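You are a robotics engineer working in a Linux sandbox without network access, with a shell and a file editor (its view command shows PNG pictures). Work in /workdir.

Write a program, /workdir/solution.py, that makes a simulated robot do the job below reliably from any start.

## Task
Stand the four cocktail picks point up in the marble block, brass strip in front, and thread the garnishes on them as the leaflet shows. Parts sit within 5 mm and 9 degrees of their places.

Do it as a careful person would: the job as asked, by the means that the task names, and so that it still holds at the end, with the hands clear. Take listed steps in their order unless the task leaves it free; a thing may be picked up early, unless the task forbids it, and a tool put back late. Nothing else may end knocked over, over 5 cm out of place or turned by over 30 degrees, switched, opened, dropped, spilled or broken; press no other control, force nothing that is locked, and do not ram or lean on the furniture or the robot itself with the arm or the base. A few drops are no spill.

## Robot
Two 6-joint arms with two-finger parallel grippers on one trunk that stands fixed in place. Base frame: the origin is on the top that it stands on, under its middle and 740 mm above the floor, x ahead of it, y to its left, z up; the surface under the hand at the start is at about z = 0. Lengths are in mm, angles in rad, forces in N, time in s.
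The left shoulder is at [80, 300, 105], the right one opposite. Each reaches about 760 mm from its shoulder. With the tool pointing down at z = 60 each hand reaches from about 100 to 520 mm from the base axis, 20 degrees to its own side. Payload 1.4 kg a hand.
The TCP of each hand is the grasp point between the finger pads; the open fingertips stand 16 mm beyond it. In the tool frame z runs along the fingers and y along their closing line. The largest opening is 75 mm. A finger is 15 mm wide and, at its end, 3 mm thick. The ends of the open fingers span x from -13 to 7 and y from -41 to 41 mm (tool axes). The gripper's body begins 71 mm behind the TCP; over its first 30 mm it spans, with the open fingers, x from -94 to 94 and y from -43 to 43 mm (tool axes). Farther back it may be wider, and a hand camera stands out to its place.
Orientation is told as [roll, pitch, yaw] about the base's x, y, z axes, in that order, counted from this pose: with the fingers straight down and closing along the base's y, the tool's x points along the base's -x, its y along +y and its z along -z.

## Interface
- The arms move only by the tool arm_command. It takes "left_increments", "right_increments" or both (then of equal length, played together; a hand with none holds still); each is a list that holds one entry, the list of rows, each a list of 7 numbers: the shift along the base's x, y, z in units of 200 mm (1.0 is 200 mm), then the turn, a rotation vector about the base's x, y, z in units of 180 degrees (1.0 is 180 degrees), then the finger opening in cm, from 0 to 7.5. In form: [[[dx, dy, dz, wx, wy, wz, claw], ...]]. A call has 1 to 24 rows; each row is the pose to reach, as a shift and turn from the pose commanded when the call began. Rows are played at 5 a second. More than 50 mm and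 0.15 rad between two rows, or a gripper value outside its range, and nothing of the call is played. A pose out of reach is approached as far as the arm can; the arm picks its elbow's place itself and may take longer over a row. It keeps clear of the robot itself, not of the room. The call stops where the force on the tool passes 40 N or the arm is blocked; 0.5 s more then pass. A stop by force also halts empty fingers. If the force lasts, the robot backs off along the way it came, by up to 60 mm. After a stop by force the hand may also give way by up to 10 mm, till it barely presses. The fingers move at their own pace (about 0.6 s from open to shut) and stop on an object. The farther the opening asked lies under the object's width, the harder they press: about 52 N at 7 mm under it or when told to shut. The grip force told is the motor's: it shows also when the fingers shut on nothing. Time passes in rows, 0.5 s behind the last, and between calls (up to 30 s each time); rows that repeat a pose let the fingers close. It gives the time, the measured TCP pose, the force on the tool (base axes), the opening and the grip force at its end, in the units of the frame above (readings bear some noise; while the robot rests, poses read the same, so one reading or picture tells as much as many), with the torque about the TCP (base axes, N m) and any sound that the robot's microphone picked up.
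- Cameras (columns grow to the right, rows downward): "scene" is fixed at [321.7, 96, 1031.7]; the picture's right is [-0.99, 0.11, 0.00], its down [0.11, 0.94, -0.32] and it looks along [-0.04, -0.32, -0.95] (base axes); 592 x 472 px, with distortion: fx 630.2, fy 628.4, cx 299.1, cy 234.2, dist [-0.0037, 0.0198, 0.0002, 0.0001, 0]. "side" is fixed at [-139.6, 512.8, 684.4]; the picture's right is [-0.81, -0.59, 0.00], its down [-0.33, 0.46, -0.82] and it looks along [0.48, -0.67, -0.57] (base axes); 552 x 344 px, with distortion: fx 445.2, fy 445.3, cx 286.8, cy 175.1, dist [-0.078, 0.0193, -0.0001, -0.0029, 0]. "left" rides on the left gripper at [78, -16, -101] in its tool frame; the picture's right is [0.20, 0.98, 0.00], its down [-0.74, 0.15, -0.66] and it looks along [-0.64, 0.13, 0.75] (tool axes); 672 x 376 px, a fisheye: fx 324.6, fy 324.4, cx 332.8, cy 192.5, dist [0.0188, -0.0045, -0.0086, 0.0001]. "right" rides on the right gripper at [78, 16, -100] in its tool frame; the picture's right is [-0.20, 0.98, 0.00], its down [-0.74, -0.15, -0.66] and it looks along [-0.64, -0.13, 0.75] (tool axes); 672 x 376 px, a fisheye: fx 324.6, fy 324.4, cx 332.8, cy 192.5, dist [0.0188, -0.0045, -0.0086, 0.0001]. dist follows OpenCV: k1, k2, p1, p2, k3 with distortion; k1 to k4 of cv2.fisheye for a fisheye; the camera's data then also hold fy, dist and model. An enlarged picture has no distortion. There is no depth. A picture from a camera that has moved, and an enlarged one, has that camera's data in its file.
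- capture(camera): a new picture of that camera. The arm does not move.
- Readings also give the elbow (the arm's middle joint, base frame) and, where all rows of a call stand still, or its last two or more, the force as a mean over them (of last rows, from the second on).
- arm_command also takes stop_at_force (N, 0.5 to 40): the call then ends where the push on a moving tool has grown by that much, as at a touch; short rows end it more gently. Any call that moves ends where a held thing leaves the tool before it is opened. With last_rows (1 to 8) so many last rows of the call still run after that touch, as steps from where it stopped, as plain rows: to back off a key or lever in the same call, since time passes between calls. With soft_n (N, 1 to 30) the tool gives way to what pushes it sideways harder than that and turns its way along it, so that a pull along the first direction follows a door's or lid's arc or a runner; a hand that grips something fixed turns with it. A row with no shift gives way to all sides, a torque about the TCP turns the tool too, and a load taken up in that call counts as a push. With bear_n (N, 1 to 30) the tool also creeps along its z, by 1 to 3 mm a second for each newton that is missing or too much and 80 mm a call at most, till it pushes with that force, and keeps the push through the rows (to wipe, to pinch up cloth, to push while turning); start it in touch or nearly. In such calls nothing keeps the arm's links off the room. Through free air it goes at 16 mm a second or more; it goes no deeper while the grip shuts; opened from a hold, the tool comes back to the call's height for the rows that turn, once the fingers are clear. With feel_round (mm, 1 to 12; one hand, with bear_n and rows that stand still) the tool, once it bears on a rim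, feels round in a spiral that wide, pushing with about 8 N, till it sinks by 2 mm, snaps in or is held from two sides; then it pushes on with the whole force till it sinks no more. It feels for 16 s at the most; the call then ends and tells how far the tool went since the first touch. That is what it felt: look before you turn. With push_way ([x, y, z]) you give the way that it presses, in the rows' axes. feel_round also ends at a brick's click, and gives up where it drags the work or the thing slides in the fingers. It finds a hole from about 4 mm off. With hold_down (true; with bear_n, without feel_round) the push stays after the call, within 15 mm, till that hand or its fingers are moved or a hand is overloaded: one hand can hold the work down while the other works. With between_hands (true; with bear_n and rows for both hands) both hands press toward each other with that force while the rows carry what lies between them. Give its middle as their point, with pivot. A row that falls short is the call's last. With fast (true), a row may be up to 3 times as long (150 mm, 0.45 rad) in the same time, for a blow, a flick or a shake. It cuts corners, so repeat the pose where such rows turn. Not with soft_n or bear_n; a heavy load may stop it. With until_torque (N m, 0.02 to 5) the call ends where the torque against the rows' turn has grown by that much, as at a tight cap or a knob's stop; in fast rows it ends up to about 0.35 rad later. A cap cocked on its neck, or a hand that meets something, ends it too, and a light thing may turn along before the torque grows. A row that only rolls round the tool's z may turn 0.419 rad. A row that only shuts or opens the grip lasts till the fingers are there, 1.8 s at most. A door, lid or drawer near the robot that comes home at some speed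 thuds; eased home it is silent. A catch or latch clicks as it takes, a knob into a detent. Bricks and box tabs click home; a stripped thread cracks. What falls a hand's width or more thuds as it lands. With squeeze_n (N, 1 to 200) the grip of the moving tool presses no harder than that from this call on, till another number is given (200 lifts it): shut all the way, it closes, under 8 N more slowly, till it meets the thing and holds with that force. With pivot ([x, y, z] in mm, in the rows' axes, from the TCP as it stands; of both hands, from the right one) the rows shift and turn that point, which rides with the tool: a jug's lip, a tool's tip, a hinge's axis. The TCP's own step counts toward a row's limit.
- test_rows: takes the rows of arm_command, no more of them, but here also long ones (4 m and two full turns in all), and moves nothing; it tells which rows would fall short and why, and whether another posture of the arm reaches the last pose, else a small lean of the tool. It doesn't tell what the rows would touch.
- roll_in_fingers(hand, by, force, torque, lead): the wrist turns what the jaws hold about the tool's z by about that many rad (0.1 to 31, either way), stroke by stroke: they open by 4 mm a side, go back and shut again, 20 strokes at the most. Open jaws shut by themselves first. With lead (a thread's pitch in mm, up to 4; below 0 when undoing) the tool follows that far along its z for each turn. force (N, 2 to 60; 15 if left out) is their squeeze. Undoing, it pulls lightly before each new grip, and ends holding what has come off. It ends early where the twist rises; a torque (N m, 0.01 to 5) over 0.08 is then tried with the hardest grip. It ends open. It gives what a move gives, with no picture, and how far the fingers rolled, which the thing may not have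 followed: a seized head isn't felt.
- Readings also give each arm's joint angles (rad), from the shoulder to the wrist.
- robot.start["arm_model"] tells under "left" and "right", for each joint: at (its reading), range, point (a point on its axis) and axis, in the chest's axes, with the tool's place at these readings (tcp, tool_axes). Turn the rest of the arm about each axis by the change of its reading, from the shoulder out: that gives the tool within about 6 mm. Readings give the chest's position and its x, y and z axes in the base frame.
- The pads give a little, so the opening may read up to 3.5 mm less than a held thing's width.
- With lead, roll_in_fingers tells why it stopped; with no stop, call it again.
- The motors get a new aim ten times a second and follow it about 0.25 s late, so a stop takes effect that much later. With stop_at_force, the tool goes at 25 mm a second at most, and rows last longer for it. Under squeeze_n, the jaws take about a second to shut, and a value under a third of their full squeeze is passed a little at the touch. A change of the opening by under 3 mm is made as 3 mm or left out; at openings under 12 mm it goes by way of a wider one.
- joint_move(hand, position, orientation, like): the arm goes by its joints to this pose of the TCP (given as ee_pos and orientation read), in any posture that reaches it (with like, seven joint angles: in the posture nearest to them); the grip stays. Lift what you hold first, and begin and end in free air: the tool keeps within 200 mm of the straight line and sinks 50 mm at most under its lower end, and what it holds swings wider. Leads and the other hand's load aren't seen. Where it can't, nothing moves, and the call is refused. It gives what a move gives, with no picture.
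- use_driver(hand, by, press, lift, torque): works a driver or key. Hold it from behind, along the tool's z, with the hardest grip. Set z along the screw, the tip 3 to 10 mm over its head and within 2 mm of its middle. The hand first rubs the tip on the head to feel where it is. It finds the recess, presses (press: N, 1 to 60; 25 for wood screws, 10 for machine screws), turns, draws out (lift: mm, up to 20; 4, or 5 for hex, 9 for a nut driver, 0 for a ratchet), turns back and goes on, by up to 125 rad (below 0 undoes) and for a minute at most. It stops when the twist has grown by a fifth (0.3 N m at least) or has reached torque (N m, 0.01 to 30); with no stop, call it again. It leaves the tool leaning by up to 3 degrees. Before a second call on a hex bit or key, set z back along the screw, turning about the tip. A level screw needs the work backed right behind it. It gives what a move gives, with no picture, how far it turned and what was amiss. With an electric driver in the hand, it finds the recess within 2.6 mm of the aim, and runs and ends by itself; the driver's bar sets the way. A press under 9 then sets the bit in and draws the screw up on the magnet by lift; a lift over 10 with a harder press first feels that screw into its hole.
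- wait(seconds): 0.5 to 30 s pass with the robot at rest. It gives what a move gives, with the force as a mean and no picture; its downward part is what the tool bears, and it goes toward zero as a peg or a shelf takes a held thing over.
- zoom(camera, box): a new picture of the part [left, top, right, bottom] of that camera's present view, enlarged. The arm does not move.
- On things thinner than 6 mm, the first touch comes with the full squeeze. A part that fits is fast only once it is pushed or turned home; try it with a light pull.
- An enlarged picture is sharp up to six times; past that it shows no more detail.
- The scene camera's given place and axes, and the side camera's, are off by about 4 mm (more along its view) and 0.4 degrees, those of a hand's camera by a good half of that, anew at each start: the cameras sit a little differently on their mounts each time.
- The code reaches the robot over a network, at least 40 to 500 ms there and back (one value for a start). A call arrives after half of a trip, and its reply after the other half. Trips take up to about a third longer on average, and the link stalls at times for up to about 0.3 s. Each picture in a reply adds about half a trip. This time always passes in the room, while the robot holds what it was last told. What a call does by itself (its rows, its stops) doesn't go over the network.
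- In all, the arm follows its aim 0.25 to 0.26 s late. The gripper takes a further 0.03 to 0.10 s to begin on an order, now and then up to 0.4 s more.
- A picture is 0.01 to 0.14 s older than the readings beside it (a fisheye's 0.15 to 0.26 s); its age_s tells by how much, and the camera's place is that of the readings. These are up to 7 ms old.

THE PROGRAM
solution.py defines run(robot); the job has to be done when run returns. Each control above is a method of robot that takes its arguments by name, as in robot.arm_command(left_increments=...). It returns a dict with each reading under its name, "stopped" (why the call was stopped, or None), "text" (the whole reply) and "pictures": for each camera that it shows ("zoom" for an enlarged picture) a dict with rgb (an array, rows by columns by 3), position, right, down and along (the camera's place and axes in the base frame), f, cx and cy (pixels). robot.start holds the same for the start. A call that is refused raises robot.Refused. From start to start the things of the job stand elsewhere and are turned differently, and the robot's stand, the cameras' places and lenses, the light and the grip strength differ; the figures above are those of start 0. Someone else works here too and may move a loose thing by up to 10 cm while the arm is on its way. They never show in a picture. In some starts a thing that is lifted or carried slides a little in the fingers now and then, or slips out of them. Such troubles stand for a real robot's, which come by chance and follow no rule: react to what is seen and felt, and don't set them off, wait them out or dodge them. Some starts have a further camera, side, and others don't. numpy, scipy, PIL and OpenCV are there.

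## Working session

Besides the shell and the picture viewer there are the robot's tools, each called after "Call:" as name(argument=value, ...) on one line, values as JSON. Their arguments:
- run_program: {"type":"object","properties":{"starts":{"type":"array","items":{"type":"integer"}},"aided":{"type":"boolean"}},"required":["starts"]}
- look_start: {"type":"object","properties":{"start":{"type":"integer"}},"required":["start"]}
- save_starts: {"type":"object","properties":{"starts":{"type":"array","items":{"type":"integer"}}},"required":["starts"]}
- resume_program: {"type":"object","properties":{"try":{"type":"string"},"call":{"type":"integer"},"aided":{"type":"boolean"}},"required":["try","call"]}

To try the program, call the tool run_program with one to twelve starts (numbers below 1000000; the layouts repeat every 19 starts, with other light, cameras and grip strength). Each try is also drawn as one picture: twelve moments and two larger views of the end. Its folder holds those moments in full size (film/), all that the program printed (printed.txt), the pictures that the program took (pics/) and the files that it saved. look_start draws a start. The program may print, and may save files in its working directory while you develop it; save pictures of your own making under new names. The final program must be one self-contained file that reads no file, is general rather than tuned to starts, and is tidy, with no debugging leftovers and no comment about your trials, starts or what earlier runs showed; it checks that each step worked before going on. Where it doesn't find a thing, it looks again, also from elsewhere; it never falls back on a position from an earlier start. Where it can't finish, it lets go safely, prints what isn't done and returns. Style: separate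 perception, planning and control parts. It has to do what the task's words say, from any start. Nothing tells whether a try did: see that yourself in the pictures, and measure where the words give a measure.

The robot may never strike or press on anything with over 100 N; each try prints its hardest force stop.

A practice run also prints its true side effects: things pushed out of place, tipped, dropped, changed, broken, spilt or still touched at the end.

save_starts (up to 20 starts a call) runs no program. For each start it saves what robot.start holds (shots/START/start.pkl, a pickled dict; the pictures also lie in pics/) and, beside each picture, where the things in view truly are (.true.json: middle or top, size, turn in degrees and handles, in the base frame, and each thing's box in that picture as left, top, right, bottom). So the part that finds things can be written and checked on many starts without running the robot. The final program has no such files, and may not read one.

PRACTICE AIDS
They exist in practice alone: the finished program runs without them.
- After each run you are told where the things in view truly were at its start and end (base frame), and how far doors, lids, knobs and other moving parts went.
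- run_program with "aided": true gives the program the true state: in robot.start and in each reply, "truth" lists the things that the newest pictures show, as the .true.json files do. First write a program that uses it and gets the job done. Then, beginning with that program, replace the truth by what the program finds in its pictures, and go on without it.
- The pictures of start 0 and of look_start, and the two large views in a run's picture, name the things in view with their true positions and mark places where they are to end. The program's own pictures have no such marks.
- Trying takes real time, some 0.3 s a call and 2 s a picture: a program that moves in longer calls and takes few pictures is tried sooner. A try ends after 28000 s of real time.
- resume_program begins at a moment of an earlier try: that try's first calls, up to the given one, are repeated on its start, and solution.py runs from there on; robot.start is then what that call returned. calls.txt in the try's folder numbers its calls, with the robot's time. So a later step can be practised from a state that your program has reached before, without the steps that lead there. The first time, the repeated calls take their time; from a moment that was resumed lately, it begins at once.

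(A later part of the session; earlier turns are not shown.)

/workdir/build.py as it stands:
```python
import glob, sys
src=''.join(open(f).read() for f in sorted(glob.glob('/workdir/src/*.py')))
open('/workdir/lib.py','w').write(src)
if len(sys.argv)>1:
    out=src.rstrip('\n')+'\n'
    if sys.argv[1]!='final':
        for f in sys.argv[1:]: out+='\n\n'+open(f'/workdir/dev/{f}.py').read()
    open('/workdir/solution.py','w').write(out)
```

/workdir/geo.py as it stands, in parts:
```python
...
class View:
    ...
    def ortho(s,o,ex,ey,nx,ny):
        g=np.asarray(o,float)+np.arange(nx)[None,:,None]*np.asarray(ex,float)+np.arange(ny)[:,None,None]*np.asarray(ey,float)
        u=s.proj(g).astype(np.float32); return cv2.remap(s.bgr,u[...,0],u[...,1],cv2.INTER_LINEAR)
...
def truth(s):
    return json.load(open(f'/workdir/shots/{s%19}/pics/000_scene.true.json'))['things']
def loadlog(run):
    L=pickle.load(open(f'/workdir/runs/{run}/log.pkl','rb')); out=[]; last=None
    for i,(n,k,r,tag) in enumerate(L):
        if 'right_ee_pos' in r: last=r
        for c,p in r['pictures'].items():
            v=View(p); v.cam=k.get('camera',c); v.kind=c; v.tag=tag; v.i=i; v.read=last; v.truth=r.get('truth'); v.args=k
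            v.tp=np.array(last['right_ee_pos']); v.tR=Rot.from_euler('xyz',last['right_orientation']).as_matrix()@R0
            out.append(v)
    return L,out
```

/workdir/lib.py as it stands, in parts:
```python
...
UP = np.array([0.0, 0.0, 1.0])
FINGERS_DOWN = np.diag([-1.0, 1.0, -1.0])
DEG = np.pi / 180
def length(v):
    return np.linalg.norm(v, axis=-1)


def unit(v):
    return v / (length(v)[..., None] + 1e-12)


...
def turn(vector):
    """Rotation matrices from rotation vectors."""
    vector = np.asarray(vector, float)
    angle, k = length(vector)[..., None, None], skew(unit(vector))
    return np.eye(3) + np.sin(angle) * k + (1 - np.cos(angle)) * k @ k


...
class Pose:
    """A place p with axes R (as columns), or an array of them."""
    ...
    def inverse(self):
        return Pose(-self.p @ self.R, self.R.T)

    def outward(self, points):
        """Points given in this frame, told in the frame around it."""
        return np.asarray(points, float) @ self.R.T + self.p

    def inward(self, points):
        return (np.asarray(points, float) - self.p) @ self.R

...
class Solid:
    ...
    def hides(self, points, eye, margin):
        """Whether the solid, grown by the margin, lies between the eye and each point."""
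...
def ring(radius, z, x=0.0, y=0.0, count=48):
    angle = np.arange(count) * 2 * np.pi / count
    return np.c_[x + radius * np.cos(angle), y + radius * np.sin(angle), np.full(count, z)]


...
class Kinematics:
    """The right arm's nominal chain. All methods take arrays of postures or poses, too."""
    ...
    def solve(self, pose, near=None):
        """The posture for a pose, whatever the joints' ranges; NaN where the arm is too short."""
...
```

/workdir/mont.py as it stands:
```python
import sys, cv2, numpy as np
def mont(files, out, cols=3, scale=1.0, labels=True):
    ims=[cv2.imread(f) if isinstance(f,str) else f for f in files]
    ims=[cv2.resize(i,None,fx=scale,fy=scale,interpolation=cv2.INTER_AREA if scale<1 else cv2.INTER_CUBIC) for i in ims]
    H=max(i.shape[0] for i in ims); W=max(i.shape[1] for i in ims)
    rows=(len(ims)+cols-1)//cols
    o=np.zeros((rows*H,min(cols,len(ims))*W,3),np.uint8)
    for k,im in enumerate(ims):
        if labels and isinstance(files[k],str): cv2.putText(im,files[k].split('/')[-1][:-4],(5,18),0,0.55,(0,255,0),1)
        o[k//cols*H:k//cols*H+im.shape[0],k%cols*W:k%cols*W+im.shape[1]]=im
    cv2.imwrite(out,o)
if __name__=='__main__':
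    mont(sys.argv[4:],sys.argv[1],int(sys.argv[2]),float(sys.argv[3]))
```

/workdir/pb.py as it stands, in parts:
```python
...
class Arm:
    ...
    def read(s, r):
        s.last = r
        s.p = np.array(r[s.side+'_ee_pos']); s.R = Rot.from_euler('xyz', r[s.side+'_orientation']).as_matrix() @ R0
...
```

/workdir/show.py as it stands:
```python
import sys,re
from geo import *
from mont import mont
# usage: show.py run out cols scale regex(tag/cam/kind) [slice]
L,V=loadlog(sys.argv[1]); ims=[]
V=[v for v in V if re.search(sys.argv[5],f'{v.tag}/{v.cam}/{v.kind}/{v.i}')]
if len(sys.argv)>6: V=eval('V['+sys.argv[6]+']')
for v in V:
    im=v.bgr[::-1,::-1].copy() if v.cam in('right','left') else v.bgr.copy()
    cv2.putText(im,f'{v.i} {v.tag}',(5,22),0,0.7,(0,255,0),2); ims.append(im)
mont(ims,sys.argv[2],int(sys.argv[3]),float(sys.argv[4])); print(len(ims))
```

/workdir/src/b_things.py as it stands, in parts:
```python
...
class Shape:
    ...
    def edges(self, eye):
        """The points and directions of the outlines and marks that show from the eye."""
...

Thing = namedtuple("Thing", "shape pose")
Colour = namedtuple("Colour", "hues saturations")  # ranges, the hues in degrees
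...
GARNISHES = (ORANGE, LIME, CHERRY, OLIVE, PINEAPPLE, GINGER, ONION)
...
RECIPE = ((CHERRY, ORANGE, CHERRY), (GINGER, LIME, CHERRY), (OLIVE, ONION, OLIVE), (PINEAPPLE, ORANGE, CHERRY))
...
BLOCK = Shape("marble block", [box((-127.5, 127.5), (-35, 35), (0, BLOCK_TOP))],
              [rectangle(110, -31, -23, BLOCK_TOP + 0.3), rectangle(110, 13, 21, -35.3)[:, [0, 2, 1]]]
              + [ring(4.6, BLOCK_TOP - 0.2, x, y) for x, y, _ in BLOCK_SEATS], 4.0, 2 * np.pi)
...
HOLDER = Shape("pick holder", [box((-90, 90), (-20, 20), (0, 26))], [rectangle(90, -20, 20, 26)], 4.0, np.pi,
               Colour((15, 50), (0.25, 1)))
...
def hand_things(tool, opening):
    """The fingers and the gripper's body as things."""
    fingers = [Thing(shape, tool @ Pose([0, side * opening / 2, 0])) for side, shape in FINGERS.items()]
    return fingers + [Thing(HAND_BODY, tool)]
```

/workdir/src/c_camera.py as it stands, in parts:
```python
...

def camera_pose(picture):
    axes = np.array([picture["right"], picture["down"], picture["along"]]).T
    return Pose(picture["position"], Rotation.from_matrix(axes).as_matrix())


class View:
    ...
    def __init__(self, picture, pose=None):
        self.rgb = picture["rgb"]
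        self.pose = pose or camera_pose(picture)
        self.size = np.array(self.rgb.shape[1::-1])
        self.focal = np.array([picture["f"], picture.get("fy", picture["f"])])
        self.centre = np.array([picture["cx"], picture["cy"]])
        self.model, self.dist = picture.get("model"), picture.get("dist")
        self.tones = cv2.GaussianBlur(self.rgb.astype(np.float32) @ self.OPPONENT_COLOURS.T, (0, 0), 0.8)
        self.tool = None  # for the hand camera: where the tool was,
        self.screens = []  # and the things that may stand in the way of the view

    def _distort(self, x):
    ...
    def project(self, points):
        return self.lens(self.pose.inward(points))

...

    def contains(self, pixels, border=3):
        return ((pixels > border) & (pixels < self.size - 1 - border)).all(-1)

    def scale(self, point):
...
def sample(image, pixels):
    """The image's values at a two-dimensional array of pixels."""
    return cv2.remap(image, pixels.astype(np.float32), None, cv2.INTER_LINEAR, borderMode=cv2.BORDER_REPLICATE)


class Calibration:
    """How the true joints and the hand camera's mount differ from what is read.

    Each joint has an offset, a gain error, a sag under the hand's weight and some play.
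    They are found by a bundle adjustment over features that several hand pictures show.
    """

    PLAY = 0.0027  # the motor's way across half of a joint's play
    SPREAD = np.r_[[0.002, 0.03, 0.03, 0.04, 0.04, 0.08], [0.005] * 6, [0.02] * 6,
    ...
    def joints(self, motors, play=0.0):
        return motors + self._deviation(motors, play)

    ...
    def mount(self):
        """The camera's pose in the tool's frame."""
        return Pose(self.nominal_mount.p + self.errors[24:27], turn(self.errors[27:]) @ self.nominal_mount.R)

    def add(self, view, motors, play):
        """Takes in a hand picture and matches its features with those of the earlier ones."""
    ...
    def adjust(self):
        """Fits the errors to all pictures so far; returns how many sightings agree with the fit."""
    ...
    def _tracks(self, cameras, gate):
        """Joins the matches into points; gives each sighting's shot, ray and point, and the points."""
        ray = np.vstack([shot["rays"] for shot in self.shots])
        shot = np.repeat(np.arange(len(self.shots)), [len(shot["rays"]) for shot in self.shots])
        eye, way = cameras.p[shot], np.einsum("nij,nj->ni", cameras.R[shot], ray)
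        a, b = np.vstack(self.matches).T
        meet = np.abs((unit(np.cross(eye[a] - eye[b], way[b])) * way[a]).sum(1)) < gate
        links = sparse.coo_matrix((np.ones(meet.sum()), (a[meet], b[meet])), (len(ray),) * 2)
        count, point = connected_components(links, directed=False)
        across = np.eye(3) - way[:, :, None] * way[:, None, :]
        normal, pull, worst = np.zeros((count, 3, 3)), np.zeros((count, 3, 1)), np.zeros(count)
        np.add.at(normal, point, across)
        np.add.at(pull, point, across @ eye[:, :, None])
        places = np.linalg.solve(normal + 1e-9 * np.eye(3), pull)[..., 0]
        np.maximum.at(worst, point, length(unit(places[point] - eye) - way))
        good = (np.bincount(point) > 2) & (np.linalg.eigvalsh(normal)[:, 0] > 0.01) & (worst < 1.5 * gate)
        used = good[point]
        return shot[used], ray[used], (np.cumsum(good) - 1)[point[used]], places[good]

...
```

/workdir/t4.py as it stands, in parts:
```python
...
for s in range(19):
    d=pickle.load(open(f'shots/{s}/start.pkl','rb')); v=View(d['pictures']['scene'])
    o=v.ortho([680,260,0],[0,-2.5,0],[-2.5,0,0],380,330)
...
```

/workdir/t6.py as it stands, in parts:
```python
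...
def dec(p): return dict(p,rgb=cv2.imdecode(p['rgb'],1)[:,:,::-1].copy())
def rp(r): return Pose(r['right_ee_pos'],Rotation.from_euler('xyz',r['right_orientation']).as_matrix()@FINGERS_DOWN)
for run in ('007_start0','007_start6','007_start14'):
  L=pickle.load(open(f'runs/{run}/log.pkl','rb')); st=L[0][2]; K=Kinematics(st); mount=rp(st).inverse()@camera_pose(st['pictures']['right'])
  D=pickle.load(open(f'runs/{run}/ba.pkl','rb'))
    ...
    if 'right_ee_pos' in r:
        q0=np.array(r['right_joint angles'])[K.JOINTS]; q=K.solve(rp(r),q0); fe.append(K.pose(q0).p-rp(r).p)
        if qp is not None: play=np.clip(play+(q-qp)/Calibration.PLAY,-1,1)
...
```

View /workdir/start0/pics/000_scene.png

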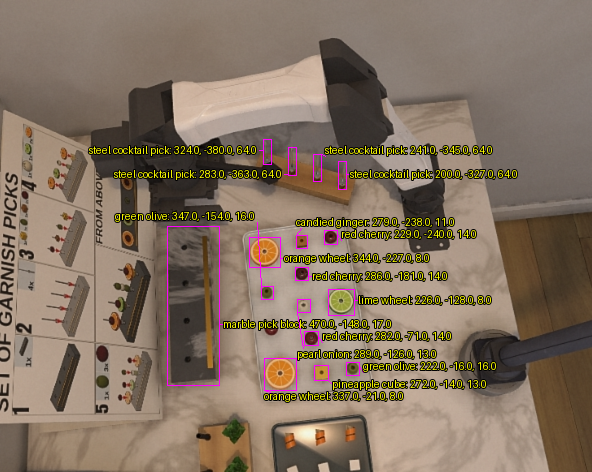

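```bash
cd /workdir && cat solution.py | tail -80; ls runs runs/007_start0; python3 -c "
import json
print(json.dumps(json.load(open('shots/0/pics/000_scene.true.json')),indent=0)[:3500].replace('\n',' '))"
```

```text
        print(t, 'cmd', s.cp.round(1), 'err', (s.p - s.cp).round(1), 'rot', np.degrees(Rot.from_matrix(s.R @ s.cR.T).as_rotvec()).round(2), 'F', s.last[s.side+'_force'], 'op', s.last[s.side+'_opening'], s.last[s.side+'_grasp_force'], 't', s.last['clock'])
def yawR(d, pitch=0): return Rot.from_euler('z', d, degrees=True).as_matrix() @ Rot.from_euler('y', pitch, degrees=True).as_matrix() @ R0
IDX=[0,1,3,4,5,6]
def rodr(w):
    t=np.linalg.norm(w)
    if t<1e-12: return np.eye(3)
    k=w/t; K=np.array([[0,-k[2],k[1]],[k[2],0,-k[0]],[-k[1],k[0],0]])
    return np.eye(3)+np.sin(t)*K+(1-np.cos(t))*K@K
class Kin:
    def __init__(s,start,side='right'):
        m=start['arm_model'][side]; c=np.array([0,0,105.])
        s.at=np.array(m['at'])[IDX]; s.rng=np.array(m['range'])[IDX]
        s.pt=np.array(m['point'])[IDX]+c; s.ax=np.array(m['axis'])[IDX]; s.ax/=np.linalg.norm(s.ax,axis=1)[:,None]
        s.tcp=np.array(m['tcp'])+c; s.R=Rot.from_matrix(np.array(m['tool_axes']).T).as_matrix()
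    def fk(s,q,full=False):
        R=np.eye(3); t=np.zeros(3); P=[];A=[]
        for i in range(6):
            P.append(R@s.pt[i]+t); A.append(R@s.ax[i])
            r=rodr(s.ax[i]*(q[i]-s.at[i])); t=t+R@(s.pt[i]-r@s.pt[i]); R=R@r
        if full: return R@s.tcp+t,R@s.R,np.array(P),np.array(A)
        return R@s.tcp+t,R@s.R
    def ik(s,p,R,q=None):
        if q is None:
            q=s.at.copy(); q[0]=np.arctan2(p[1]-s.pt[0][1],p[0]-s.pt[0][0])*s.ax[0][2]
        q=q.copy()
        for it in range(100):
            p1,R1,P,A=s.fk(q,True)
            e=np.r_[p-p1,200*Rot.from_matrix(R@R1.T).as_rotvec()]
            if np.linalg.norm(e)<0.01: break
            J=np.vstack([np.cross(A,p1-P).T,200*A.T])
            d=np.linalg.solve(J.T@J+25*np.eye(6),J.T@e); d*=min(1,0.3/np.abs(d).max())
            q+=d
        return q,np.linalg.norm(e)
    def margin(s,q): return np.minimum(q-s.rng[:,0],s.rng[:,1]-q)
def toolR(az,tilt): return Rot.from_euler('z',az,degrees=True).as_matrix()@Rot.from_euler('y',-tilt,degrees=True).as_matrix()@R0
def run(robot):
    rb = Rec(robot); a = Arm(rb); K=Kin(robot.start); D=[]; rng=np.random.default_rng(1)
    T={t['name']:np.array(t['centre']) for t in robot.start['truth']}
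    c=T['pearl onion']; b=T['marble pick block']
    try:
        a.go(a.cp+[0,0,20]); a.go([397,-295,185], toolR(0,22))
        P0=np.array([b[0],b[1]+31,150.]); Rr=toolR(15,33)
        a.go(P0,Rr); q0,_=K.ik(a.cp,a.cR)
        def rd(): return K.ik(a.p,a.R,q0)[0]
        def play(qs,tag,qt):
            qb=rd(); a.rows([K.fk(q) for q in qs]); D.append((tag,qt,qs[-1],qb,rd()))
        db=np.array([6,9,6,4,6,6])*1e-3
        for rep in range(12):
            for mode in ('plain','hyst','dith1','dith2','slow'):
                qt,_=K.ik(P0+rng.uniform(-4,4,3),Rr,q0)
                if mode=='plain':
                    qc=qt.copy()
                    for i in range(4):
                        play([qc],f'plain{i}',qt); qc=qc+(qt-rd())*0.8
                if mode=='hyst':
                    for i in range(4):
                        e=qt-rd(); qc=qt+db*np.clip(e/0.002,-1,1); play([qc],f'hyst{i}',qt)
                if mode=='slow':
                    e=qt-rd(); qc=qt+db*np.clip(e/0.002,-1,1); qp=K.ik(a.cp,a.cR,q0)[0]
                    play([qp+(qc-qp)*k/8 for k in range(1,9)],'slow',qt)
                if mode=='dith1':
                    qc=qt.copy()
                    for i in range(2):
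                        play([qc+db*3*(1-k/12)*(-1)**k for k in range(13)],f'dithA{i}',qt); qc=qc+(qt-rd())
                if mode=='dith2':
                    qc=qt.copy()
                    for i in range(2):
                        play([qc+db*(2-0.15*(k//2))*(-1)**(k//2) for k in range(20)]+[qc],f'dithB{i}',qt); qc=qc+(qt-rd())
                if rep<4: rb.capture(camera='right')
        n=0
        while n<36:
            if n%3==0: p=np.array([b[0]-20,b[1],150])+rng.uniform(-1,1,3)*[20,90,10]; t=rng.uniform(20,35); az=rng.uniform(-20,35)
            else: p=np.array([c[0],c[1],110])+rng.uniform(-1,1,3)*[60,100,50]; t=rng.uniform(0,35); az=rng.uniform(0,65)
            q,e=K.ik(p,toolR(az,t))
            if e>0.1 or K.margin(q).min()<0.08: continue
            r=a.go(p,toolR(az,t),hold=1); n+=1
            if 'out of reach' in r['text']: print('OOR')
            rb.capture(camera='right')
    finally:
        rb.save(); pickle.dump(D,open('ctl.pkl','wb'))
runs:
002_start13
003_start13
004_start13
005_start0
005_start13
006_start13
007_start0
007_start14
007_start6

runs/007_start0:
ba.pkl
calls.txt
ctl.pkl
film
film.png
log.pkl
pics
printed.txt
solution.py
{ "time_s": 0.0, "things": [ { "name": "marble pick block", "centre": [ 470.0, -148.0, 17.0 ], "size": [ 255.0, 70.0, 34.0 ], "yaw": -91.0, "tilt": 0, "foot_top_z": [ 0.0, 34.0 ], "box": [ 167, 226, 219, 385 ] }, { "name": "steel cocktail pick", "centre": [ 200.0, -327.0, 64.0 ], "size": [ 14.0, 14.0, 118.0 ], "yaw": -113.0, "tilt": 0, "foot_top_z": [ 5.0, 123.0 ], "box": [ 338, 161, 346, 189 ] }, { "name": "red cherry", "centre": [ 286.0, -181.0, 14.0 ], "size": [ 23.0, 23.0, 19.0 ], "yaw": -88.0, "tilt": 0, "foot_top_z": [ 4.0, 23.0 ], "box": [ 295, 267, 308, 280 ] }, { "name": "orange wheel", "centre": [ 344.0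, -227.0, 8.0 ], "size": [ 50.0, 50.0, 8.0 ], "yaw": -88.0, "tilt": 0, "foot_top_z": [ 4.0, 12.0 ], "box": [ 249, 237, 280, 267 ] }, { "name": "red cherry", "centre": [ 282.0, -71.0, 14.0 ], "size": [ 23.0, 23.0, 19.0 ], "yaw": -88.0, "tilt": 0, "foot_top_z": [ 4.0, 23.0 ], "box": [ 304, 331, 318, 345 ] }, { "name": "steel cocktail pick", "centre": [ 241.0, -345.0, 64.0 ], "size": [ 14.0, 14.0, 118.0 ], "yaw": -113.0, "tilt": 0, "foot_top_z": [ 5.0, 123.0 ], "box": [ 313, 154, 321, 181 ] }, { "name": "candied ginger", "centre": [ 279.0, -238.0, 11.0 ], "size": [ 18.0, 18.0, 13.0 ], "yaw": -88.0, "tilt": 0, "foot_top_z": [ 4.0, 17.0 ], "box": [ 296, 235, 307, 248 ] }, { "name": "lime wheel", "centre": [ 226.0, -128.0, 8.0 ], "size": [ 42.0, 42.0, 8.0 ], "yaw": -88.0, "tilt": 0, "foot_top_z": [ 4.0, 12.0 ], "box": [ 328, 289, 354, 315 ] }, { "name": "red cherry", "centre": [ 229.0, -240.0, 14.0 ], "size": [ 23.0, 23.0, 19.0 ], "yaw": -88.0, "tilt": 0, "foot_top_z": [ 4.0, 23.0 ], "box": [ 324, 230, 337, 244 ] }, { "name": "steel cocktail pick", "centre": [ 283.0, -363.0, 64.0 ], "size": [ 14.0, 14.0, 118.0 ], "yaw": -113.0, "tilt": 0, "foot_top_z": [ 5.0, 123.0 ], "box": [ 288, 147, 296, 175 ] }, { "name": "green olive", "centre": [ 222.0, -16.0, 16.0 ], "size": [ 20.0, 20.0, 24.0 ], "yaw": -88.0, "tilt": 0, "foot_top_z": [ 4.0, 28.0 ], "box": [ 346, 362, 359, 375 ] }, { "name": "pearl onion", "centre": [ 289.0, -126.0, 13.0 ], "size": [ 21.0, 21.0, 17.0 ], "yaw": -88.0, "tilt": 0, "foot_top_z": [ 4.0, 21.0 ], "box": [ 297, 299, 310, 312 ] }, { "name": "green olive", "centre": [ 347.0, -154.0, 16.0 ], "size": [ 20.0, 20.0, 24.0 ], "yaw": -88.0, "tilt": 0, "foot_top_z": [ 4.0, 28.0 ], "box": [ 261, 286, 273, 299 ] }, { "name": "steel cocktail pick", "centre": [ 324.0, -380.0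, 64.0 ], "size": [ 14.0, 14.0, 118.0 ], "yaw": -113.0, "tilt": 0, "foot_top_z": [ 5.0, 123.0 ], "box": [ 263, 139, 271, 164 ] }, { "name": "pineapple cube", "centre": [ 272.0, -14.0, 13.0 ], "size": [ 20.0, 20.0, 18.0 ], "yaw": -88.0, "tilt": 0, "foot_top_z": [ 4.0, 22.0 ], "box": [ 314, 365, 328, 380 ] }, { "name": "orange wheel", "centre": [ 337.0, -21.0, 8.0 ], "size": [ 50.0, 50.0, 8.0 ], "yaw": -88.0, "tilt": 0, "foot_top_z": [ 4.0, 12.0 ], "box": [ 264, 358, 296, 390 ] } ] }
```

```bash
cd /workdir && python3 -c "
from geo import *
L,V=loadlog('006_start13')
print([(v.i,v.tag,v.kind) for v in V])
" && python3 show.py 006_start13 v/a.png 4 0.5 'zoom' 0:12
```

```text
[(0, '', 'scene'), (0, '', 'right'), (0, '', 'left'), (0, '', 'side'), (4, 'picks', 'zoom'), (5, 'picks', 'zoom'), (6, 'picks', 'zoom'), (8, 'grip', 'zoom'), (9, 'grip', 'zoom'), (11, 'grip', 'right'), (12, 'grip', 'zoom'), (14, 'grip', 'right'), (15, 'grip', 'zoom'), (17, 'grip', 'right'), (18, 'grip', 'zoom'), (20, 'grip', 'right'), (21, 'grip', 'zoom'), (22, 'grip', 'zoom'), (24, 'grip', 'zoom'), (25, 'grip', 'zoom'), (27, 'grip', 'zoom'), (28, 'grip', 'zoom'), (30, 'parts', 'right'), (31, 'parts', 'zoom'), (33, 'parts', 'right'), (34, 'parts', 'zoom'), (36, 'parts', 'right'), (37, 'parts', 'zoom'), (39, 'parts', 'right'), (40, 'parts', 'zoom'), (42, 'parts', 'right'), (43, 'parts', 'zoom'), (46, 'pick', 'right'), (47, 'pick', 'zoom')]
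12
```

View /workdir/v/a.png

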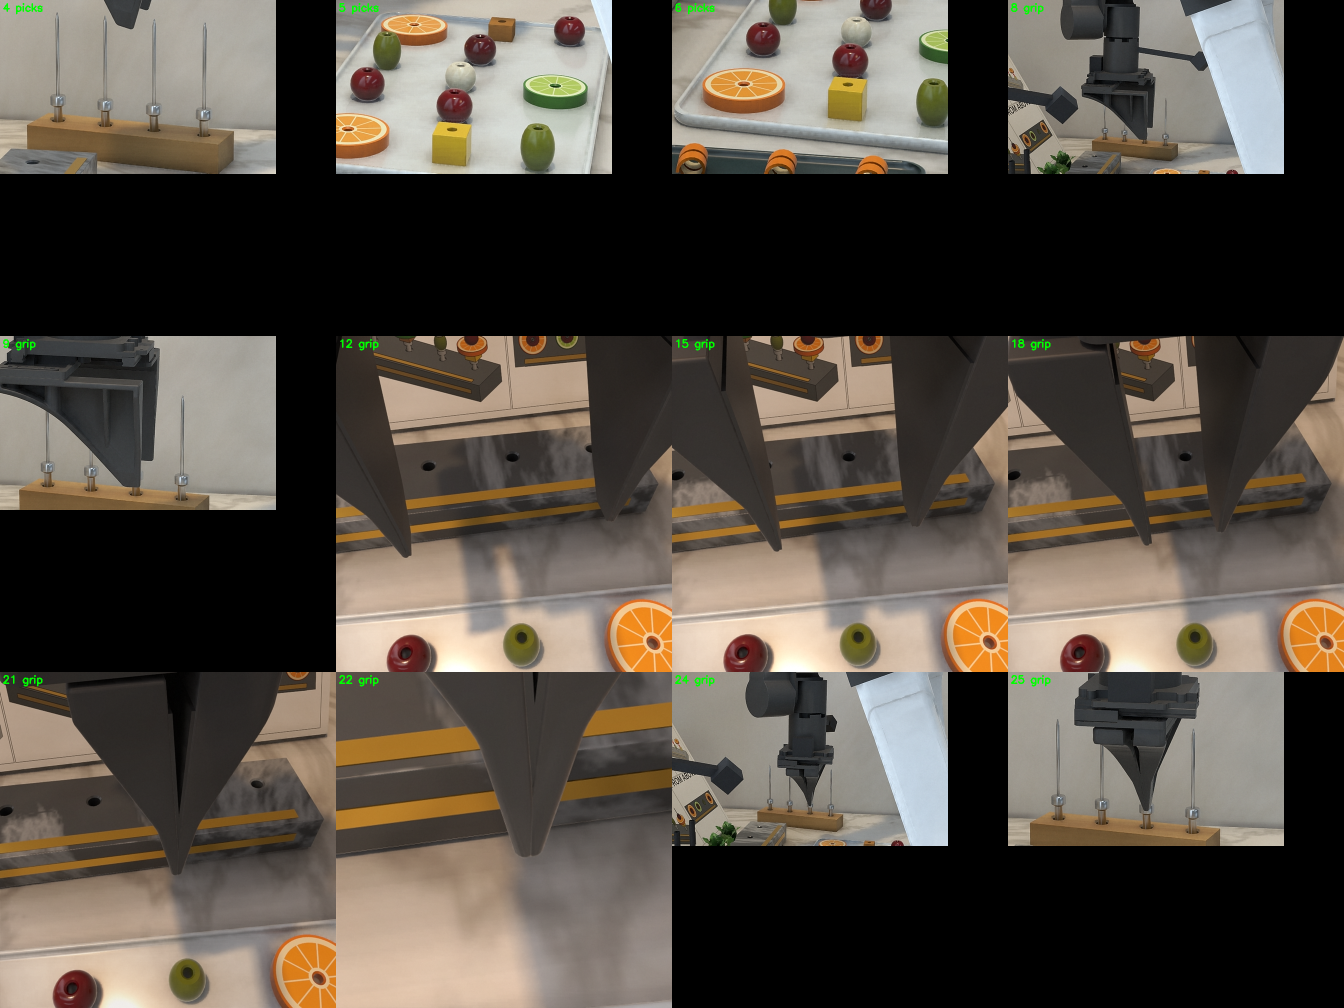

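```bash
cd /workdir && cat mont.py && cat > t7.py <<'E'
from geo import *
from mont import mont
ims=[]
for s in range(19):
    st=pickle.load(open(f'shots/{s}/start.pkl','rb')); v=View(st['pictures']['scene'])
    # x up, y left ; 2.5mm/px
    k=2.5; im=v.ortho([620,-150,0],[0,-k,0],[-k,0,0],240,280)
    im=np.clip(im*(140/im.mean()),0,255).astype(np.uint8)
    P=np.array([t['centre'] for t in truth(s) if 'steel' in t['name']])
    for p in P: cv2.circle(im,(int((-150-p[1])/k),int((620-p[0])/k)),3,(0,0,255),-1)
    for y in (-400,-500,-600): cv2.line(im,(int((-150-y)/k),0),(int((-150-y)/k),280),(255,255,0),1)
    cv2.putText(im,f'{s} {P[:,1].min():.0f}',(3,16),0,0.55,(0,255,0),2); ims.append(im)
mont(ims,'v/a.png',7,1)
E
python3 t7.py
```

```text
import sys, cv2, numpy as np
def mont(files, out, cols=3, scale=1.0, labels=True):
    ims=[cv2.imread(f) if isinstance(f,str) else f for f in files]
    ims=[cv2.resize(i,None,fx=scale,fy=scale,interpolation=cv2.INTER_AREA if scale<1 else cv2.INTER_CUBIC) for i in ims]
    H=max(i.shape[0] for i in ims); W=max(i.shape[1] for i in ims)
    rows=(len(ims)+cols-1)//cols
    o=np.zeros((rows*H,min(cols,len(ims))*W,3),np.uint8)
    for k,im in enumerate(ims):
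        if labels and isinstance(files[k],str): cv2.putText(im,files[k].split('/')[-1][:-4],(5,18),0,0.55,(0,255,0),1)
        o[k//cols*H:k//cols*H+im.shape[0],k%cols*W:k%cols*W+im.shape[1]]=im
    cv2.imwrite(out,o)
if __name__=='__main__':
    mont(sys.argv[4:],sys.argv[1],int(sys.argv[2]),float(sys.argv[3]))
```

View /workdir/v/a.png

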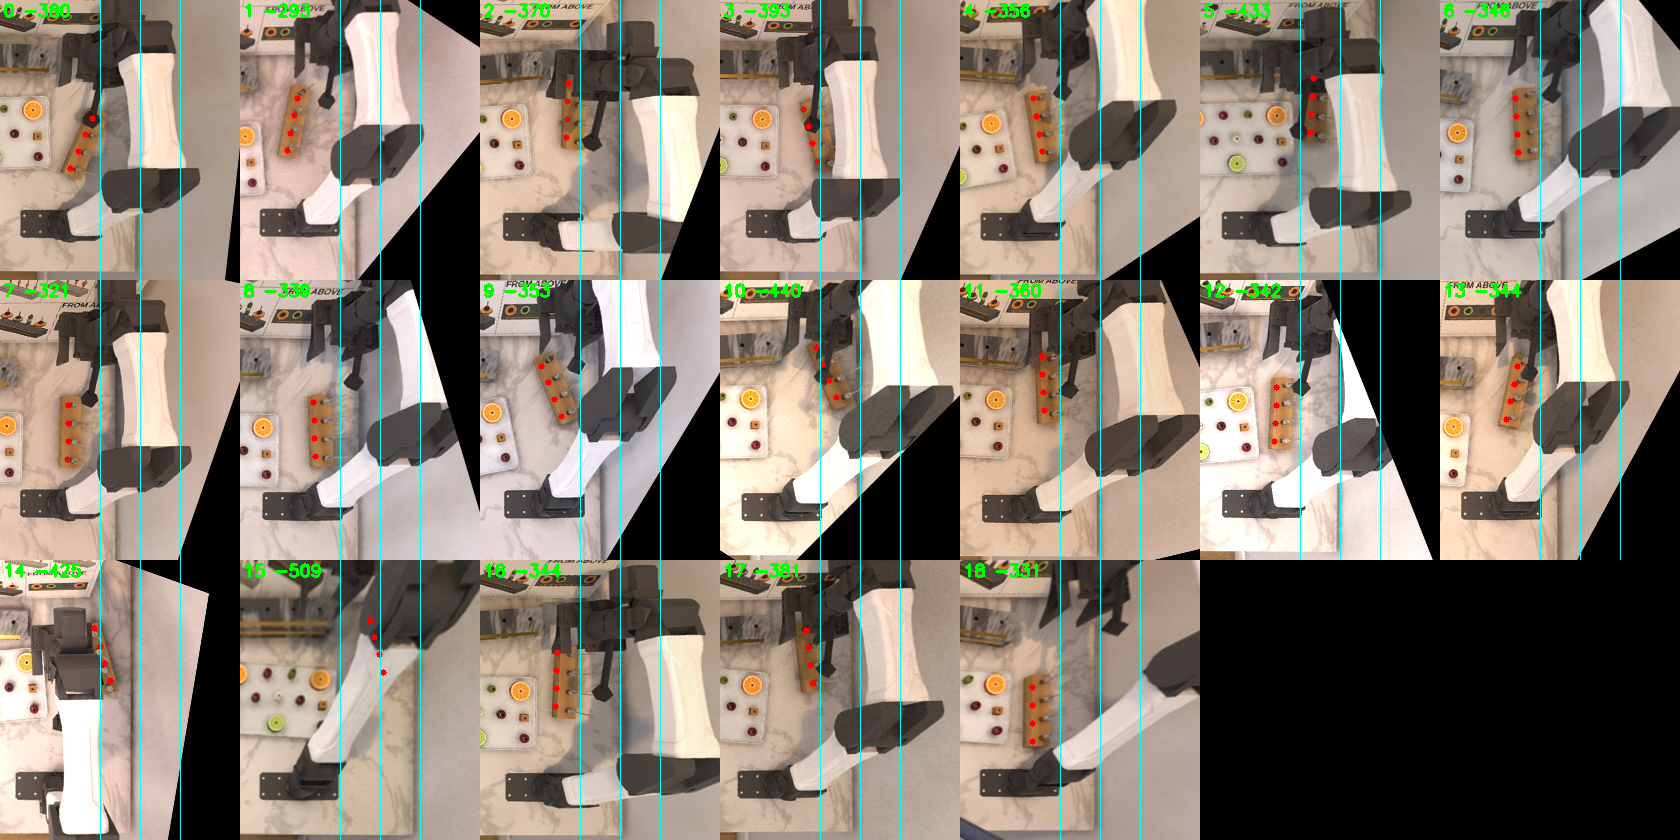

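```bash
cd /workdir && mkdir -p dev && python3 - <<'E'
import re
s=open('src/c_camera.py').read()
s=s.replace('''        self.tones = cv2.GaussianBlur(self.rgb.astype(np.float32) @ self.OPPONENT_COLOURS.T, (0, 0), 0.8)
        self.tool = None  # for the hand camera: where the tool was,
        self.screens = []  # and the things that may stand in the way of the view
''','''        self.tones = self.rgb.astype(np.float32) @ self.OPPONENT_COLOURS.T
        self.screens = []  # the things that may stand in the way of the view
        self._slopes = {}
''')
s=s.replace('''    def contains(self, pixels, border=3):
        return ((pixels > border) & (pixels < self.size - 1 - border)).all(-1)
''','''    def shows(self, points, margin=1.0, others=()):
        """Which points lie in the picture and behind nothing."""
        pixels = self.project(points)
        shown = ((pixels > 3) & (pixels < self.size - 4)).all(-1)
        for thing in (*self.screens, *others):
            local, eye = thing.pose.inward(points), thing.pose.inward(self.pose.p)
            for solid in thing.shape.solids:
                shown &= ~solid.hides(local, eye, margin)
        return shown

    def slopes(self, blur):
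        blur = max(0.8, round(2 * blur) / 2)
        if blur not in self._slopes:
            self._slopes[blur] = slope_field(self.tones, blur)
        return self._slopes[blur]
''')
s=s.replace('''class Calibration:''','''def slope_field(tones, blur):
    """The squared slope of the tones: its size, and its direction as a vector at twice the angle."""
    smooth = cv2.GaussianBlur(tones, (0, 0), blur)
    x, y = (cv2.Scharr(smooth, -1, *order, scale=np.hypot(blur, 1) / 32) for order in ((1, 0), (0, 1)))
    total = np.ones((1, 3), np.float32)
    return np.dstack([cv2.transform(part, total) for part in (x * x + y * y, x * x - y * y, 2 * x * y)])


def doubled(directions):
    """Unit vectors at twice the angle of the normals to these directions."""
    x, y = np.moveaxis(unit(directions[..., :2]), -1, 0)
    return np.stack([y * y - x * x, -2 * x * y], -1)


def edge_strength(slopes):
    """Slopes scaled so that any distinct edge counts as one, whatever its contrast."""
    return slopes[..., 1:] / (slopes[..., :1] + FAINT_EDGE ** 2)


class Calibration:''')
s=s.replace('''def camera_pose(picture):''','''FAINT_EDGE = 3.0  # grey levels


def camera_pose(picture):''')
open('src/c_camera.py','w').write(s)
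s=open('src/b_things.py').read()
s=s.replace('Thing = namedtuple("Thing", "shape pose")','''# A thing's doubt is the covariance of its shift and turn, in its own axes.
Thing = namedtuple("Thing", "shape pose doubt", defaults=[0.0])''')
open('src/b_things.py','w').write(s)
E
cat > src/d_find.py <<'E'
# ======================================================================================
# Perception: finding and measuring things
# ======================================================================================

def loosened(thing, level, height, yaw=0.0, lean=0.0):
    """The thing with more doubt about its pose."""
    spread = np.kron(np.eye(2), thing.pose.R.T) * [level, level, height, lean, lean, yaw * bool(thing.shape.period)]
    return thing._replace(doubt=thing.doubt + spread @ spread.T)


def nudged(pose, change):
    return pose @ Pose(change[..., :3], turn(change[..., 3:]))


def shown_edges(shape, pose, view, others):
    """The points and directions, in the shape's frame, of those of its edges that the view shows."""
    points, directions = shape.edges(pose.inward(view.pose.p))
    shown = view.shows(pose.outward(points), others=others)
    return points[shown], directions[shown]


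def likely_changes(thing, views, others, freedom, count):
    """Tries poses within the thing's doubt; gives the best few, as multiples of the freedom."""
    outlines = []
    for view in views:
        points, directions = shown_edges(thing.shape, thing.pose, view, others)
        if len(points) > 5:
            every = 1 + len(points) // 100
            points, ends = points[::every], (points + directions)[::every]
            normals = doubled(view.project(thing.pose.outward(ends)) - view.project(thing.pose.outward(points)))
            outlines.append((view, points, normals, view.slopes(0.5 * view.scale(thing.pose.p))))

    def merits(changes):
        poses, total = nudged(thing.pose, changes @ freedom.T), 0.0
        for view, points, normals, slopes in outlines:
            pixels = view.project(points @ poses.R.swapaxes(1, 2) + poses.p[:, None])
            total += (edge_strength(sample(slopes, pixels)) * normals).sum((1, 2))
        return total / max(1, sum(len(outline[1]) for outline in outlines)) - 0.01 * length(changes) ** 2

    scatter = np.random.default_rng(0).normal(size=(1500, 6))
    felt = length(freedom[:3].T) + length(freedom[3:].T) * length(thing.shape.bounds).max()
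    changes = 1.3 * scatter * (felt > 0.3)
    merit, best = merits(changes), []
    while len(best) < count and merit.max() > -1:
        top = changes[merit.argmax()]
        near = top + scatter[:150] * (felt > 0.3) / np.maximum(1.5 * felt, 2)
        best.append(near[merits(near).argmax()])
        merit[length((changes - top) * felt) < 2] = -1
    return best


def edge_misses(shape, pose, view, others, reach):
    """For each shown edge point: the way to the picture's edge, its trust, and its slope by the pose."""
    points, directions = shown_edges(shape, pose, view, others)
    if len(points) == 0:
        return np.zeros(0), np.zeros(0), np.zeros((0, 6))
    scale, pixels = view.scale(pose.outward(points.mean(0))), view.project(pose.outward(points))
    by_shift = (view.project(pose.outward(points[:, None] + 0.1 * np.eye(3))) - pixels[:, None]) / 0.1
    along = unit(np.einsum("ni,nij->nj", directions, by_shift))
    normals = along[:, ::-1] * [1, -1]
    reach = max(reach * scale, 0.8)
    steps = np.arange(-int(2.5 * reach) - 1, int(2.5 * reach) + 2)
    slopes = sample(view.slopes(0.15 * scale), pixels[:, None] + steps[:, None] * normals[:, None])
    steep = np.sqrt(slopes[..., 0])
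    before, here, after = steep[:, :-2], steep[:, 1:-1], steep[:, 2:]
    ways = steps[1:-1] + (after - before) / np.maximum(2 * (2 * here - before - after), 1e-3)
    strength = (edge_strength(slopes[:, 1:-1]) * doubled(along)[:, None]).sum(-1).clip(0)
    trust = strength * (here > np.maximum(before, after)) * np.exp(-0.5 * (ways / reach) ** 2)
    chosen = np.arange(len(points)), (trust * np.sqrt(here)).argmax(1)
    push = np.einsum("nij,nj->ni", by_shift, normals) / scale
    return ways[chosen] / scale, trust[chosen], np.c_[push, np.cross(points, push)]


def measure(thing, views, others=()):
    """Fits the thing's edges to the views. Gives the thing, and the share of its edges that were seen."""
    variances, directions = np.linalg.eigh(thing.doubt)
    freedom, fits = directions * np.sqrt(variances.clip(0)), []
    for change in likely_changes(thing, views, others, freedom, 1 if len(views) > 2 else 3):
        for reach in (1.0, 0.7, 0.5, 0.35, 0.35):
            pose = nudged(thing.pose, freedom @ change)
            normal, pull, trusts = np.eye(6), -change, []
            for view in views:
                ways, trust, slope = edge_misses(thing.shape, pose, view, others, reach)
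                noise = np.hypot(0.08, 0.25 / view.scale(pose.p))
                weighted = (slope @ freedom).T * trust / (max(len(trust), 40) * noise ** 2)
                normal, pull = normal + weighted @ slope @ freedom, pull + weighted @ ways
                trusts.extend(trust)
            change = change + np.linalg.solve(normal, pull)
        support = sum(trusts) / max(len(trusts), 15)
        fitted = Thing(thing.shape, nudged(thing.pose, freedom @ change), freedom @ np.linalg.solve(normal, freedom.T))
        fits.append((support - 0.005 * change @ change, fitted, support))
    return max(fits, key=lambda fit: fit[0])[1:]


def colour_of(thing, views):
    """The hue and the saturation of the thing's top, against the white of each picture."""
    spots = thing.pose.outward(ring(0.35 * thing.shape.width, 0.9 * thing.shape.height))
    colours = []
    for view in views:
        bright = view.rgb[::8, ::8][view.tones[::8, ::8, 0] >= np.median(view.tones[::8, ::8, 0])]
        colours.extend(sample(view.rgb, view.project(spots)[None])[0] / (np.median(bright, axis=0) + 1))
    return cv2.cvtColor(np.median(colours, axis=0).astype(np.float32)[None, None], cv2.COLOR_RGB2HSV)[0, 0, :2]


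def has_its_colour(thing, views):
    if thing.shape.colour is None:
        return True
    hue, saturation = colour_of(thing, views)
    (low, high), (palest, fullest) = thing.shape.colour
    return (hue - low) % 360 <= high - low and palest <= saturation <= fullest


class Survey:
    """Finds things anywhere on the table, by their edges in top views made from many pictures."""

    STEP, COARSE = 1.25, 8  # mm a cell; cells between the points that are projected exactly
    CORNER, CELLS = np.array([60.0, -640.0]), (56 * 8, 80 * 8)

    def __init__(self, views):
        self.views, self._levels = views, {}
        coarse = np.stack(np.meshgrid(*(np.arange(n // self.COARSE) for n in self.CELLS)), -1)
        self.grid = self.CORNER + ((coarse + 0.5) * self.COARSE - 0.5) * self.STEP

    @staticmethod
    def sharpness(view, points):
        """How well the view shows level detail at these points."""
        sight = view.pose.p - points
        return view.shows(points, margin=3.0) * (200 * sight[..., 2] / length(sight) ** 2) ** 2

    def best_views(self, point, count=6):
        sharpness = np.array([self.sharpness(view, point[None])[0] for view in self.views])
        return [self.views[index] for index in np.argsort(-sharpness)[:count] if sharpness[index] > 0]

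    def level(self, z):
        """The edges at this height, as a mean over the views."""
        if z not in self._levels:
            points, total, weights = np.insert(self.grid, 2, z, axis=-1), 0.0, 0.05
            for view in self.views:
                weight = cv2.resize(self.sharpness(view, points).astype(np.float32), self.CELLS)[..., None]
                top_view = sample(view.tones, cv2.resize(view.project(points), self.CELLS))
                total, weights = total + weight * edge_strength(slope_field(top_view, 0.9)), weights + weight
            self._levels[z] = total / weights
        return self._levels[z]

    def guesses(self, shape, z):
        """Poses at which the shape's edges match, the best first."""
        points, directions = shape.edges(1e4 * UP)
        yaws = np.arange(0, shape.period, 4 / shape.radius) if shape.period else [0.0]
        half, scores = int(shape.radius / self.STEP) + 2, []
        heights = 3 * np.round((z + points[:, 2]) / 3)
        for yaw in yaws:
            R, score = turn(yaw * UP), 0.0
            columns, rows = np.round((points @ R.T)[:, :2] / self.STEP).astype(int).T + half
            for height in np.unique(heights):
                pattern = np.zeros((2 * half + 1, 2 * half + 1, 2), np.float32)
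                np.add.at(pattern, (rows, columns), doubled(directions @ R.T) * (heights == height)[:, None])
                score += sum(cv2.filter2D(self.level(height)[..., k], -1, pattern[..., k],
                                          borderType=cv2.BORDER_CONSTANT) for k in (0, 1))
            scores.append(score / len(points))
        score, turned_by = np.max(scores, axis=0), np.argmax(scores, axis=0)
        while score.max() > 0.12:
            row, column = np.unravel_index(score.argmax(), score.shape)
            self.last=score.max()
            yield Pose([*(self.CORNER + self.STEP * np.array([column, row])), z], turn(yaws[turned_by[row, column]] * UP))
            cv2.circle(score, (int(column), int(row)), 8, 0, -1)

    def find(self, shape, z, count=1):
        """Up to so many things of this shape that stand at this height, the surest first."""
        found = []
        for pose, _ in zip(self.guesses(shape, z), range(30)):
            views = self.best_views(pose.outward(shape.height * UP))
            thing = loosened(Thing(shape, pose), 1.5, 1.5, 2 / shape.radius)
            if len(views) > 1 and has_its_colour(thing, views):
                found.append(measure(thing, views))
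            if len(found) > count + 1:
                break
        found.sort(key=lambda fit: -fit[1])
        self.found=found
        return [thing for thing, support in found[:count] if support > 0.35]


E
cat > dv.py <<'E'
from lib import *
import pickle,time,sys,json
from mont import mont
np.set_printoptions(precision=2,suppress=True,linewidth=200)
def dec(p): return dict(p,rgb=cv2.imdecode(p['rgb'],1)[:,:,::-1].copy())
def rp(r): return Pose(r['right_ee_pos'],Rotation.from_euler('xyz',r['right_orientation']).as_matrix()@FINGERS_DOWN)
def truth(s): return json.load(open(f'/workdir/shots/{s%19}/pics/000_scene.true.json'))['things']
def draw(view,things,others=(),k=1,flip=True,col=(0,255,0),im=None):
    if im is None: im=cv2.resize(view.rgb[:,:,::-1],None,fx=k,fy=k,interpolation=cv2.INTER_CUBIC)
    for t in things:
        P,_=shown_edges(t.shape,t.pose,view,others)
        for u in view.project(t.pose.outward(P)): cv2.circle(im,tuple(np.round(((u+.5)*k-.5)*16).astype(int)),16,col,-1,cv2.LINE_AA,4)
    return im[::-1,::-1].copy() if flip else im
E
cat > t8.py <<'E'
from dv import *
run=sys.argv[1]
L=pickle.load(open(f'runs/{run}/log.pkl','rb')); st=L[0][2]; K=Kinematics(st); mount=rp(st).inverse()@camera_pose(st['pictures']['right'])
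S=[]; play=np.zeros(6); qp=None
for l in L:
    r=l[2]
    if 'right_ee_pos' in r:
        q0=np.array(r['right_joint angles'])[K.JOINTS]; q=K.solve(rp(r),q0)
        if qp is not None: play=np.clip(play+(q-qp)/Calibration.PLAY,-1,1)
        qp=q
    if 'right' in r['pictures']:
        p=dec(r['pictures']['right']); S.append((View(p),K.solve(camera_pose(p)@mount.inverse(),q),play))
S=[S[0]]+S[21:37]
C=Calibration(K,mount)
for s in S[1:]: C.add(*s)
print(C.adjust())
V=[]
for v,q,pl in S:
    tool=K.pose(C.joints(q,pl)); v.pose=tool@C.mount; v.screens=hand_things(tool,75); V.append(v)
sv=Survey(V); T=truth(int(run.split('start')[1])); A=[]
for sh,z,n in [(BLOCK,0,1),(HOLDER,0,1)]+[(g,4,sum(r.count(g) for r in RECIPE)) for g in GARNISHES]:
    t=time.time(); f=sv.find(sh,z,n); A+=f
    print(sh.name,round(time.time()-t,1),'s')
    for th,su in sv.found:
        tt=min(T,key=lambda t:length(np.array(t['centre'][:2])-th.pose.p[:2]))
        print('   ',round(su,2),th.pose.p.round(1),round(th.pose.yaw/DEG),tt['name'],(th.pose.p[:2]-tt['centre'][:2]).round(1),colour_of(th,sv.best_views(th.pose.p)))
mont([draw(v,A) for v in V[:6]],'v/a.png',2,1)
E
python3 build.py && python3 t8.py 007_start0
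```

```text
3574
marble block 28.6 s
    0.67 [ 461.5 -146.7   -2.8] -91 marble pick block [-8.5  1.3] [54.13  0.1 ]
    0.5 [ 461.3 -135.8   -2.2] -91 marble pick block [-8.7 12.2] [63.05  0.11]
    0.48 [ 460.9 -157.5   -2.3] -91 marble pick block [-9.1 -9.5] [57.76  0.07]
pick holder 2.3 s
    0.3 [ 412.  -132.7    4.5] 89 marble pick block [-58.   15.3] [29.61  0.22]
    0.25 [ 393.4 -126.3    0.5] 89 green olive [46.4 27.7] [23.01  0.13]
    0.22 [ 412.1 -182.2    2.2] 87 marble pick block [-57.9 -34.2] [53.41  0.24]
orange wheel 0.7 s
    0.71 [328.1 -18.7   3.7] 0 orange wheel [-8.9  2.3] [35.17  0.79]
    0.7 [ 334.8 -225.2    3.2] 0 orange wheel [-9.2  1.8] [38.39  0.77]
    0.4 [324.  -21.3   6.4] 0 orange wheel [-13.   -0.3] [35.12  0.71]
    0.33 [ 327.  -225.8    4.6] 0 orange wheel [-17.    1.2] [38.78  0.69]
lime wheel 0.4 s
    0.75 [ 216.5 -125.3    4.9] 0 lime wheel [-9.5  2.7] [76.29  0.56]
    0.32 [ 214.6 -122.6    2.7] 0 lime wheel [-11.4   5.4] [78.9   0.46]
    0.32 [ 212.9 -128.7    4.7] 0 lime wheel [-13.1  -0.7] [79.5   0.45]
cherry 0.6 s
    0.74 [ 219.9 -237.9    4.5] 0 red cherry [-9.1  2.1] [359.17   0.3 ]
    0.69 [273.3 -68.    3.3] 0 red cherry [-8.7  3. ] [354.82   0.48]
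    0.64 [ 276.9 -178.6    3.3] 0 red cherry [-9.1  2.4] [350.04   0.35]
    0.63 [335.5 -91.5   3.3] 0 red cherry [ 53.5 -20.5] [353.46   0.38]
olive 0.5 s
    0.7 [ 338.1 -151.6    3. ] 0 green olive [-8.9  2.4] [67.39  0.45]
    0.58 [213.3 -12.4   4.6] 0 green olive [-8.7  3.6] [65.39  0.51]
    0.33 [ 208.8 -125.8    2.8] 0 lime wheel [-17.2   2.2] [80.57  0.39]
pineapple cube 0.5 s
    0.71 [263.3 -11.4   3.6] 2 pineapple cube [-8.7  2.6] [47.51  0.69]
    0.18 [212.4 -12.8   3.6] -3 green olive [-9.6  3.2] [64.5   0.55]
candied ginger 0.4 s
    0.78 [ 270.4 -236.1    3.3] 2 candied ginger [-8.6  1.9] [32.28  0.61]
    0.24 [318.7  84.6   4.5] 16 orange wheel [-18.3 105.6] [24.38  0.69]
    0.23 [272.2  85.8   5. ] 12 pineapple cube [ 0.2 99.8] [23.21  0.67]
pearl onion 0.4 s
    0.58 [336.2 -91.4   4.5] 0 red cherry [ 54.2 -20.4] [355.83   0.45]
    0.33 [327.1  90.3   2.1] 0 orange wheel [ -9.9 111.3] [13.52  0.26]
    0.2 [232.  140.    0.9] 0 green olive [ 10. 156.] [145.3    0.02]
```

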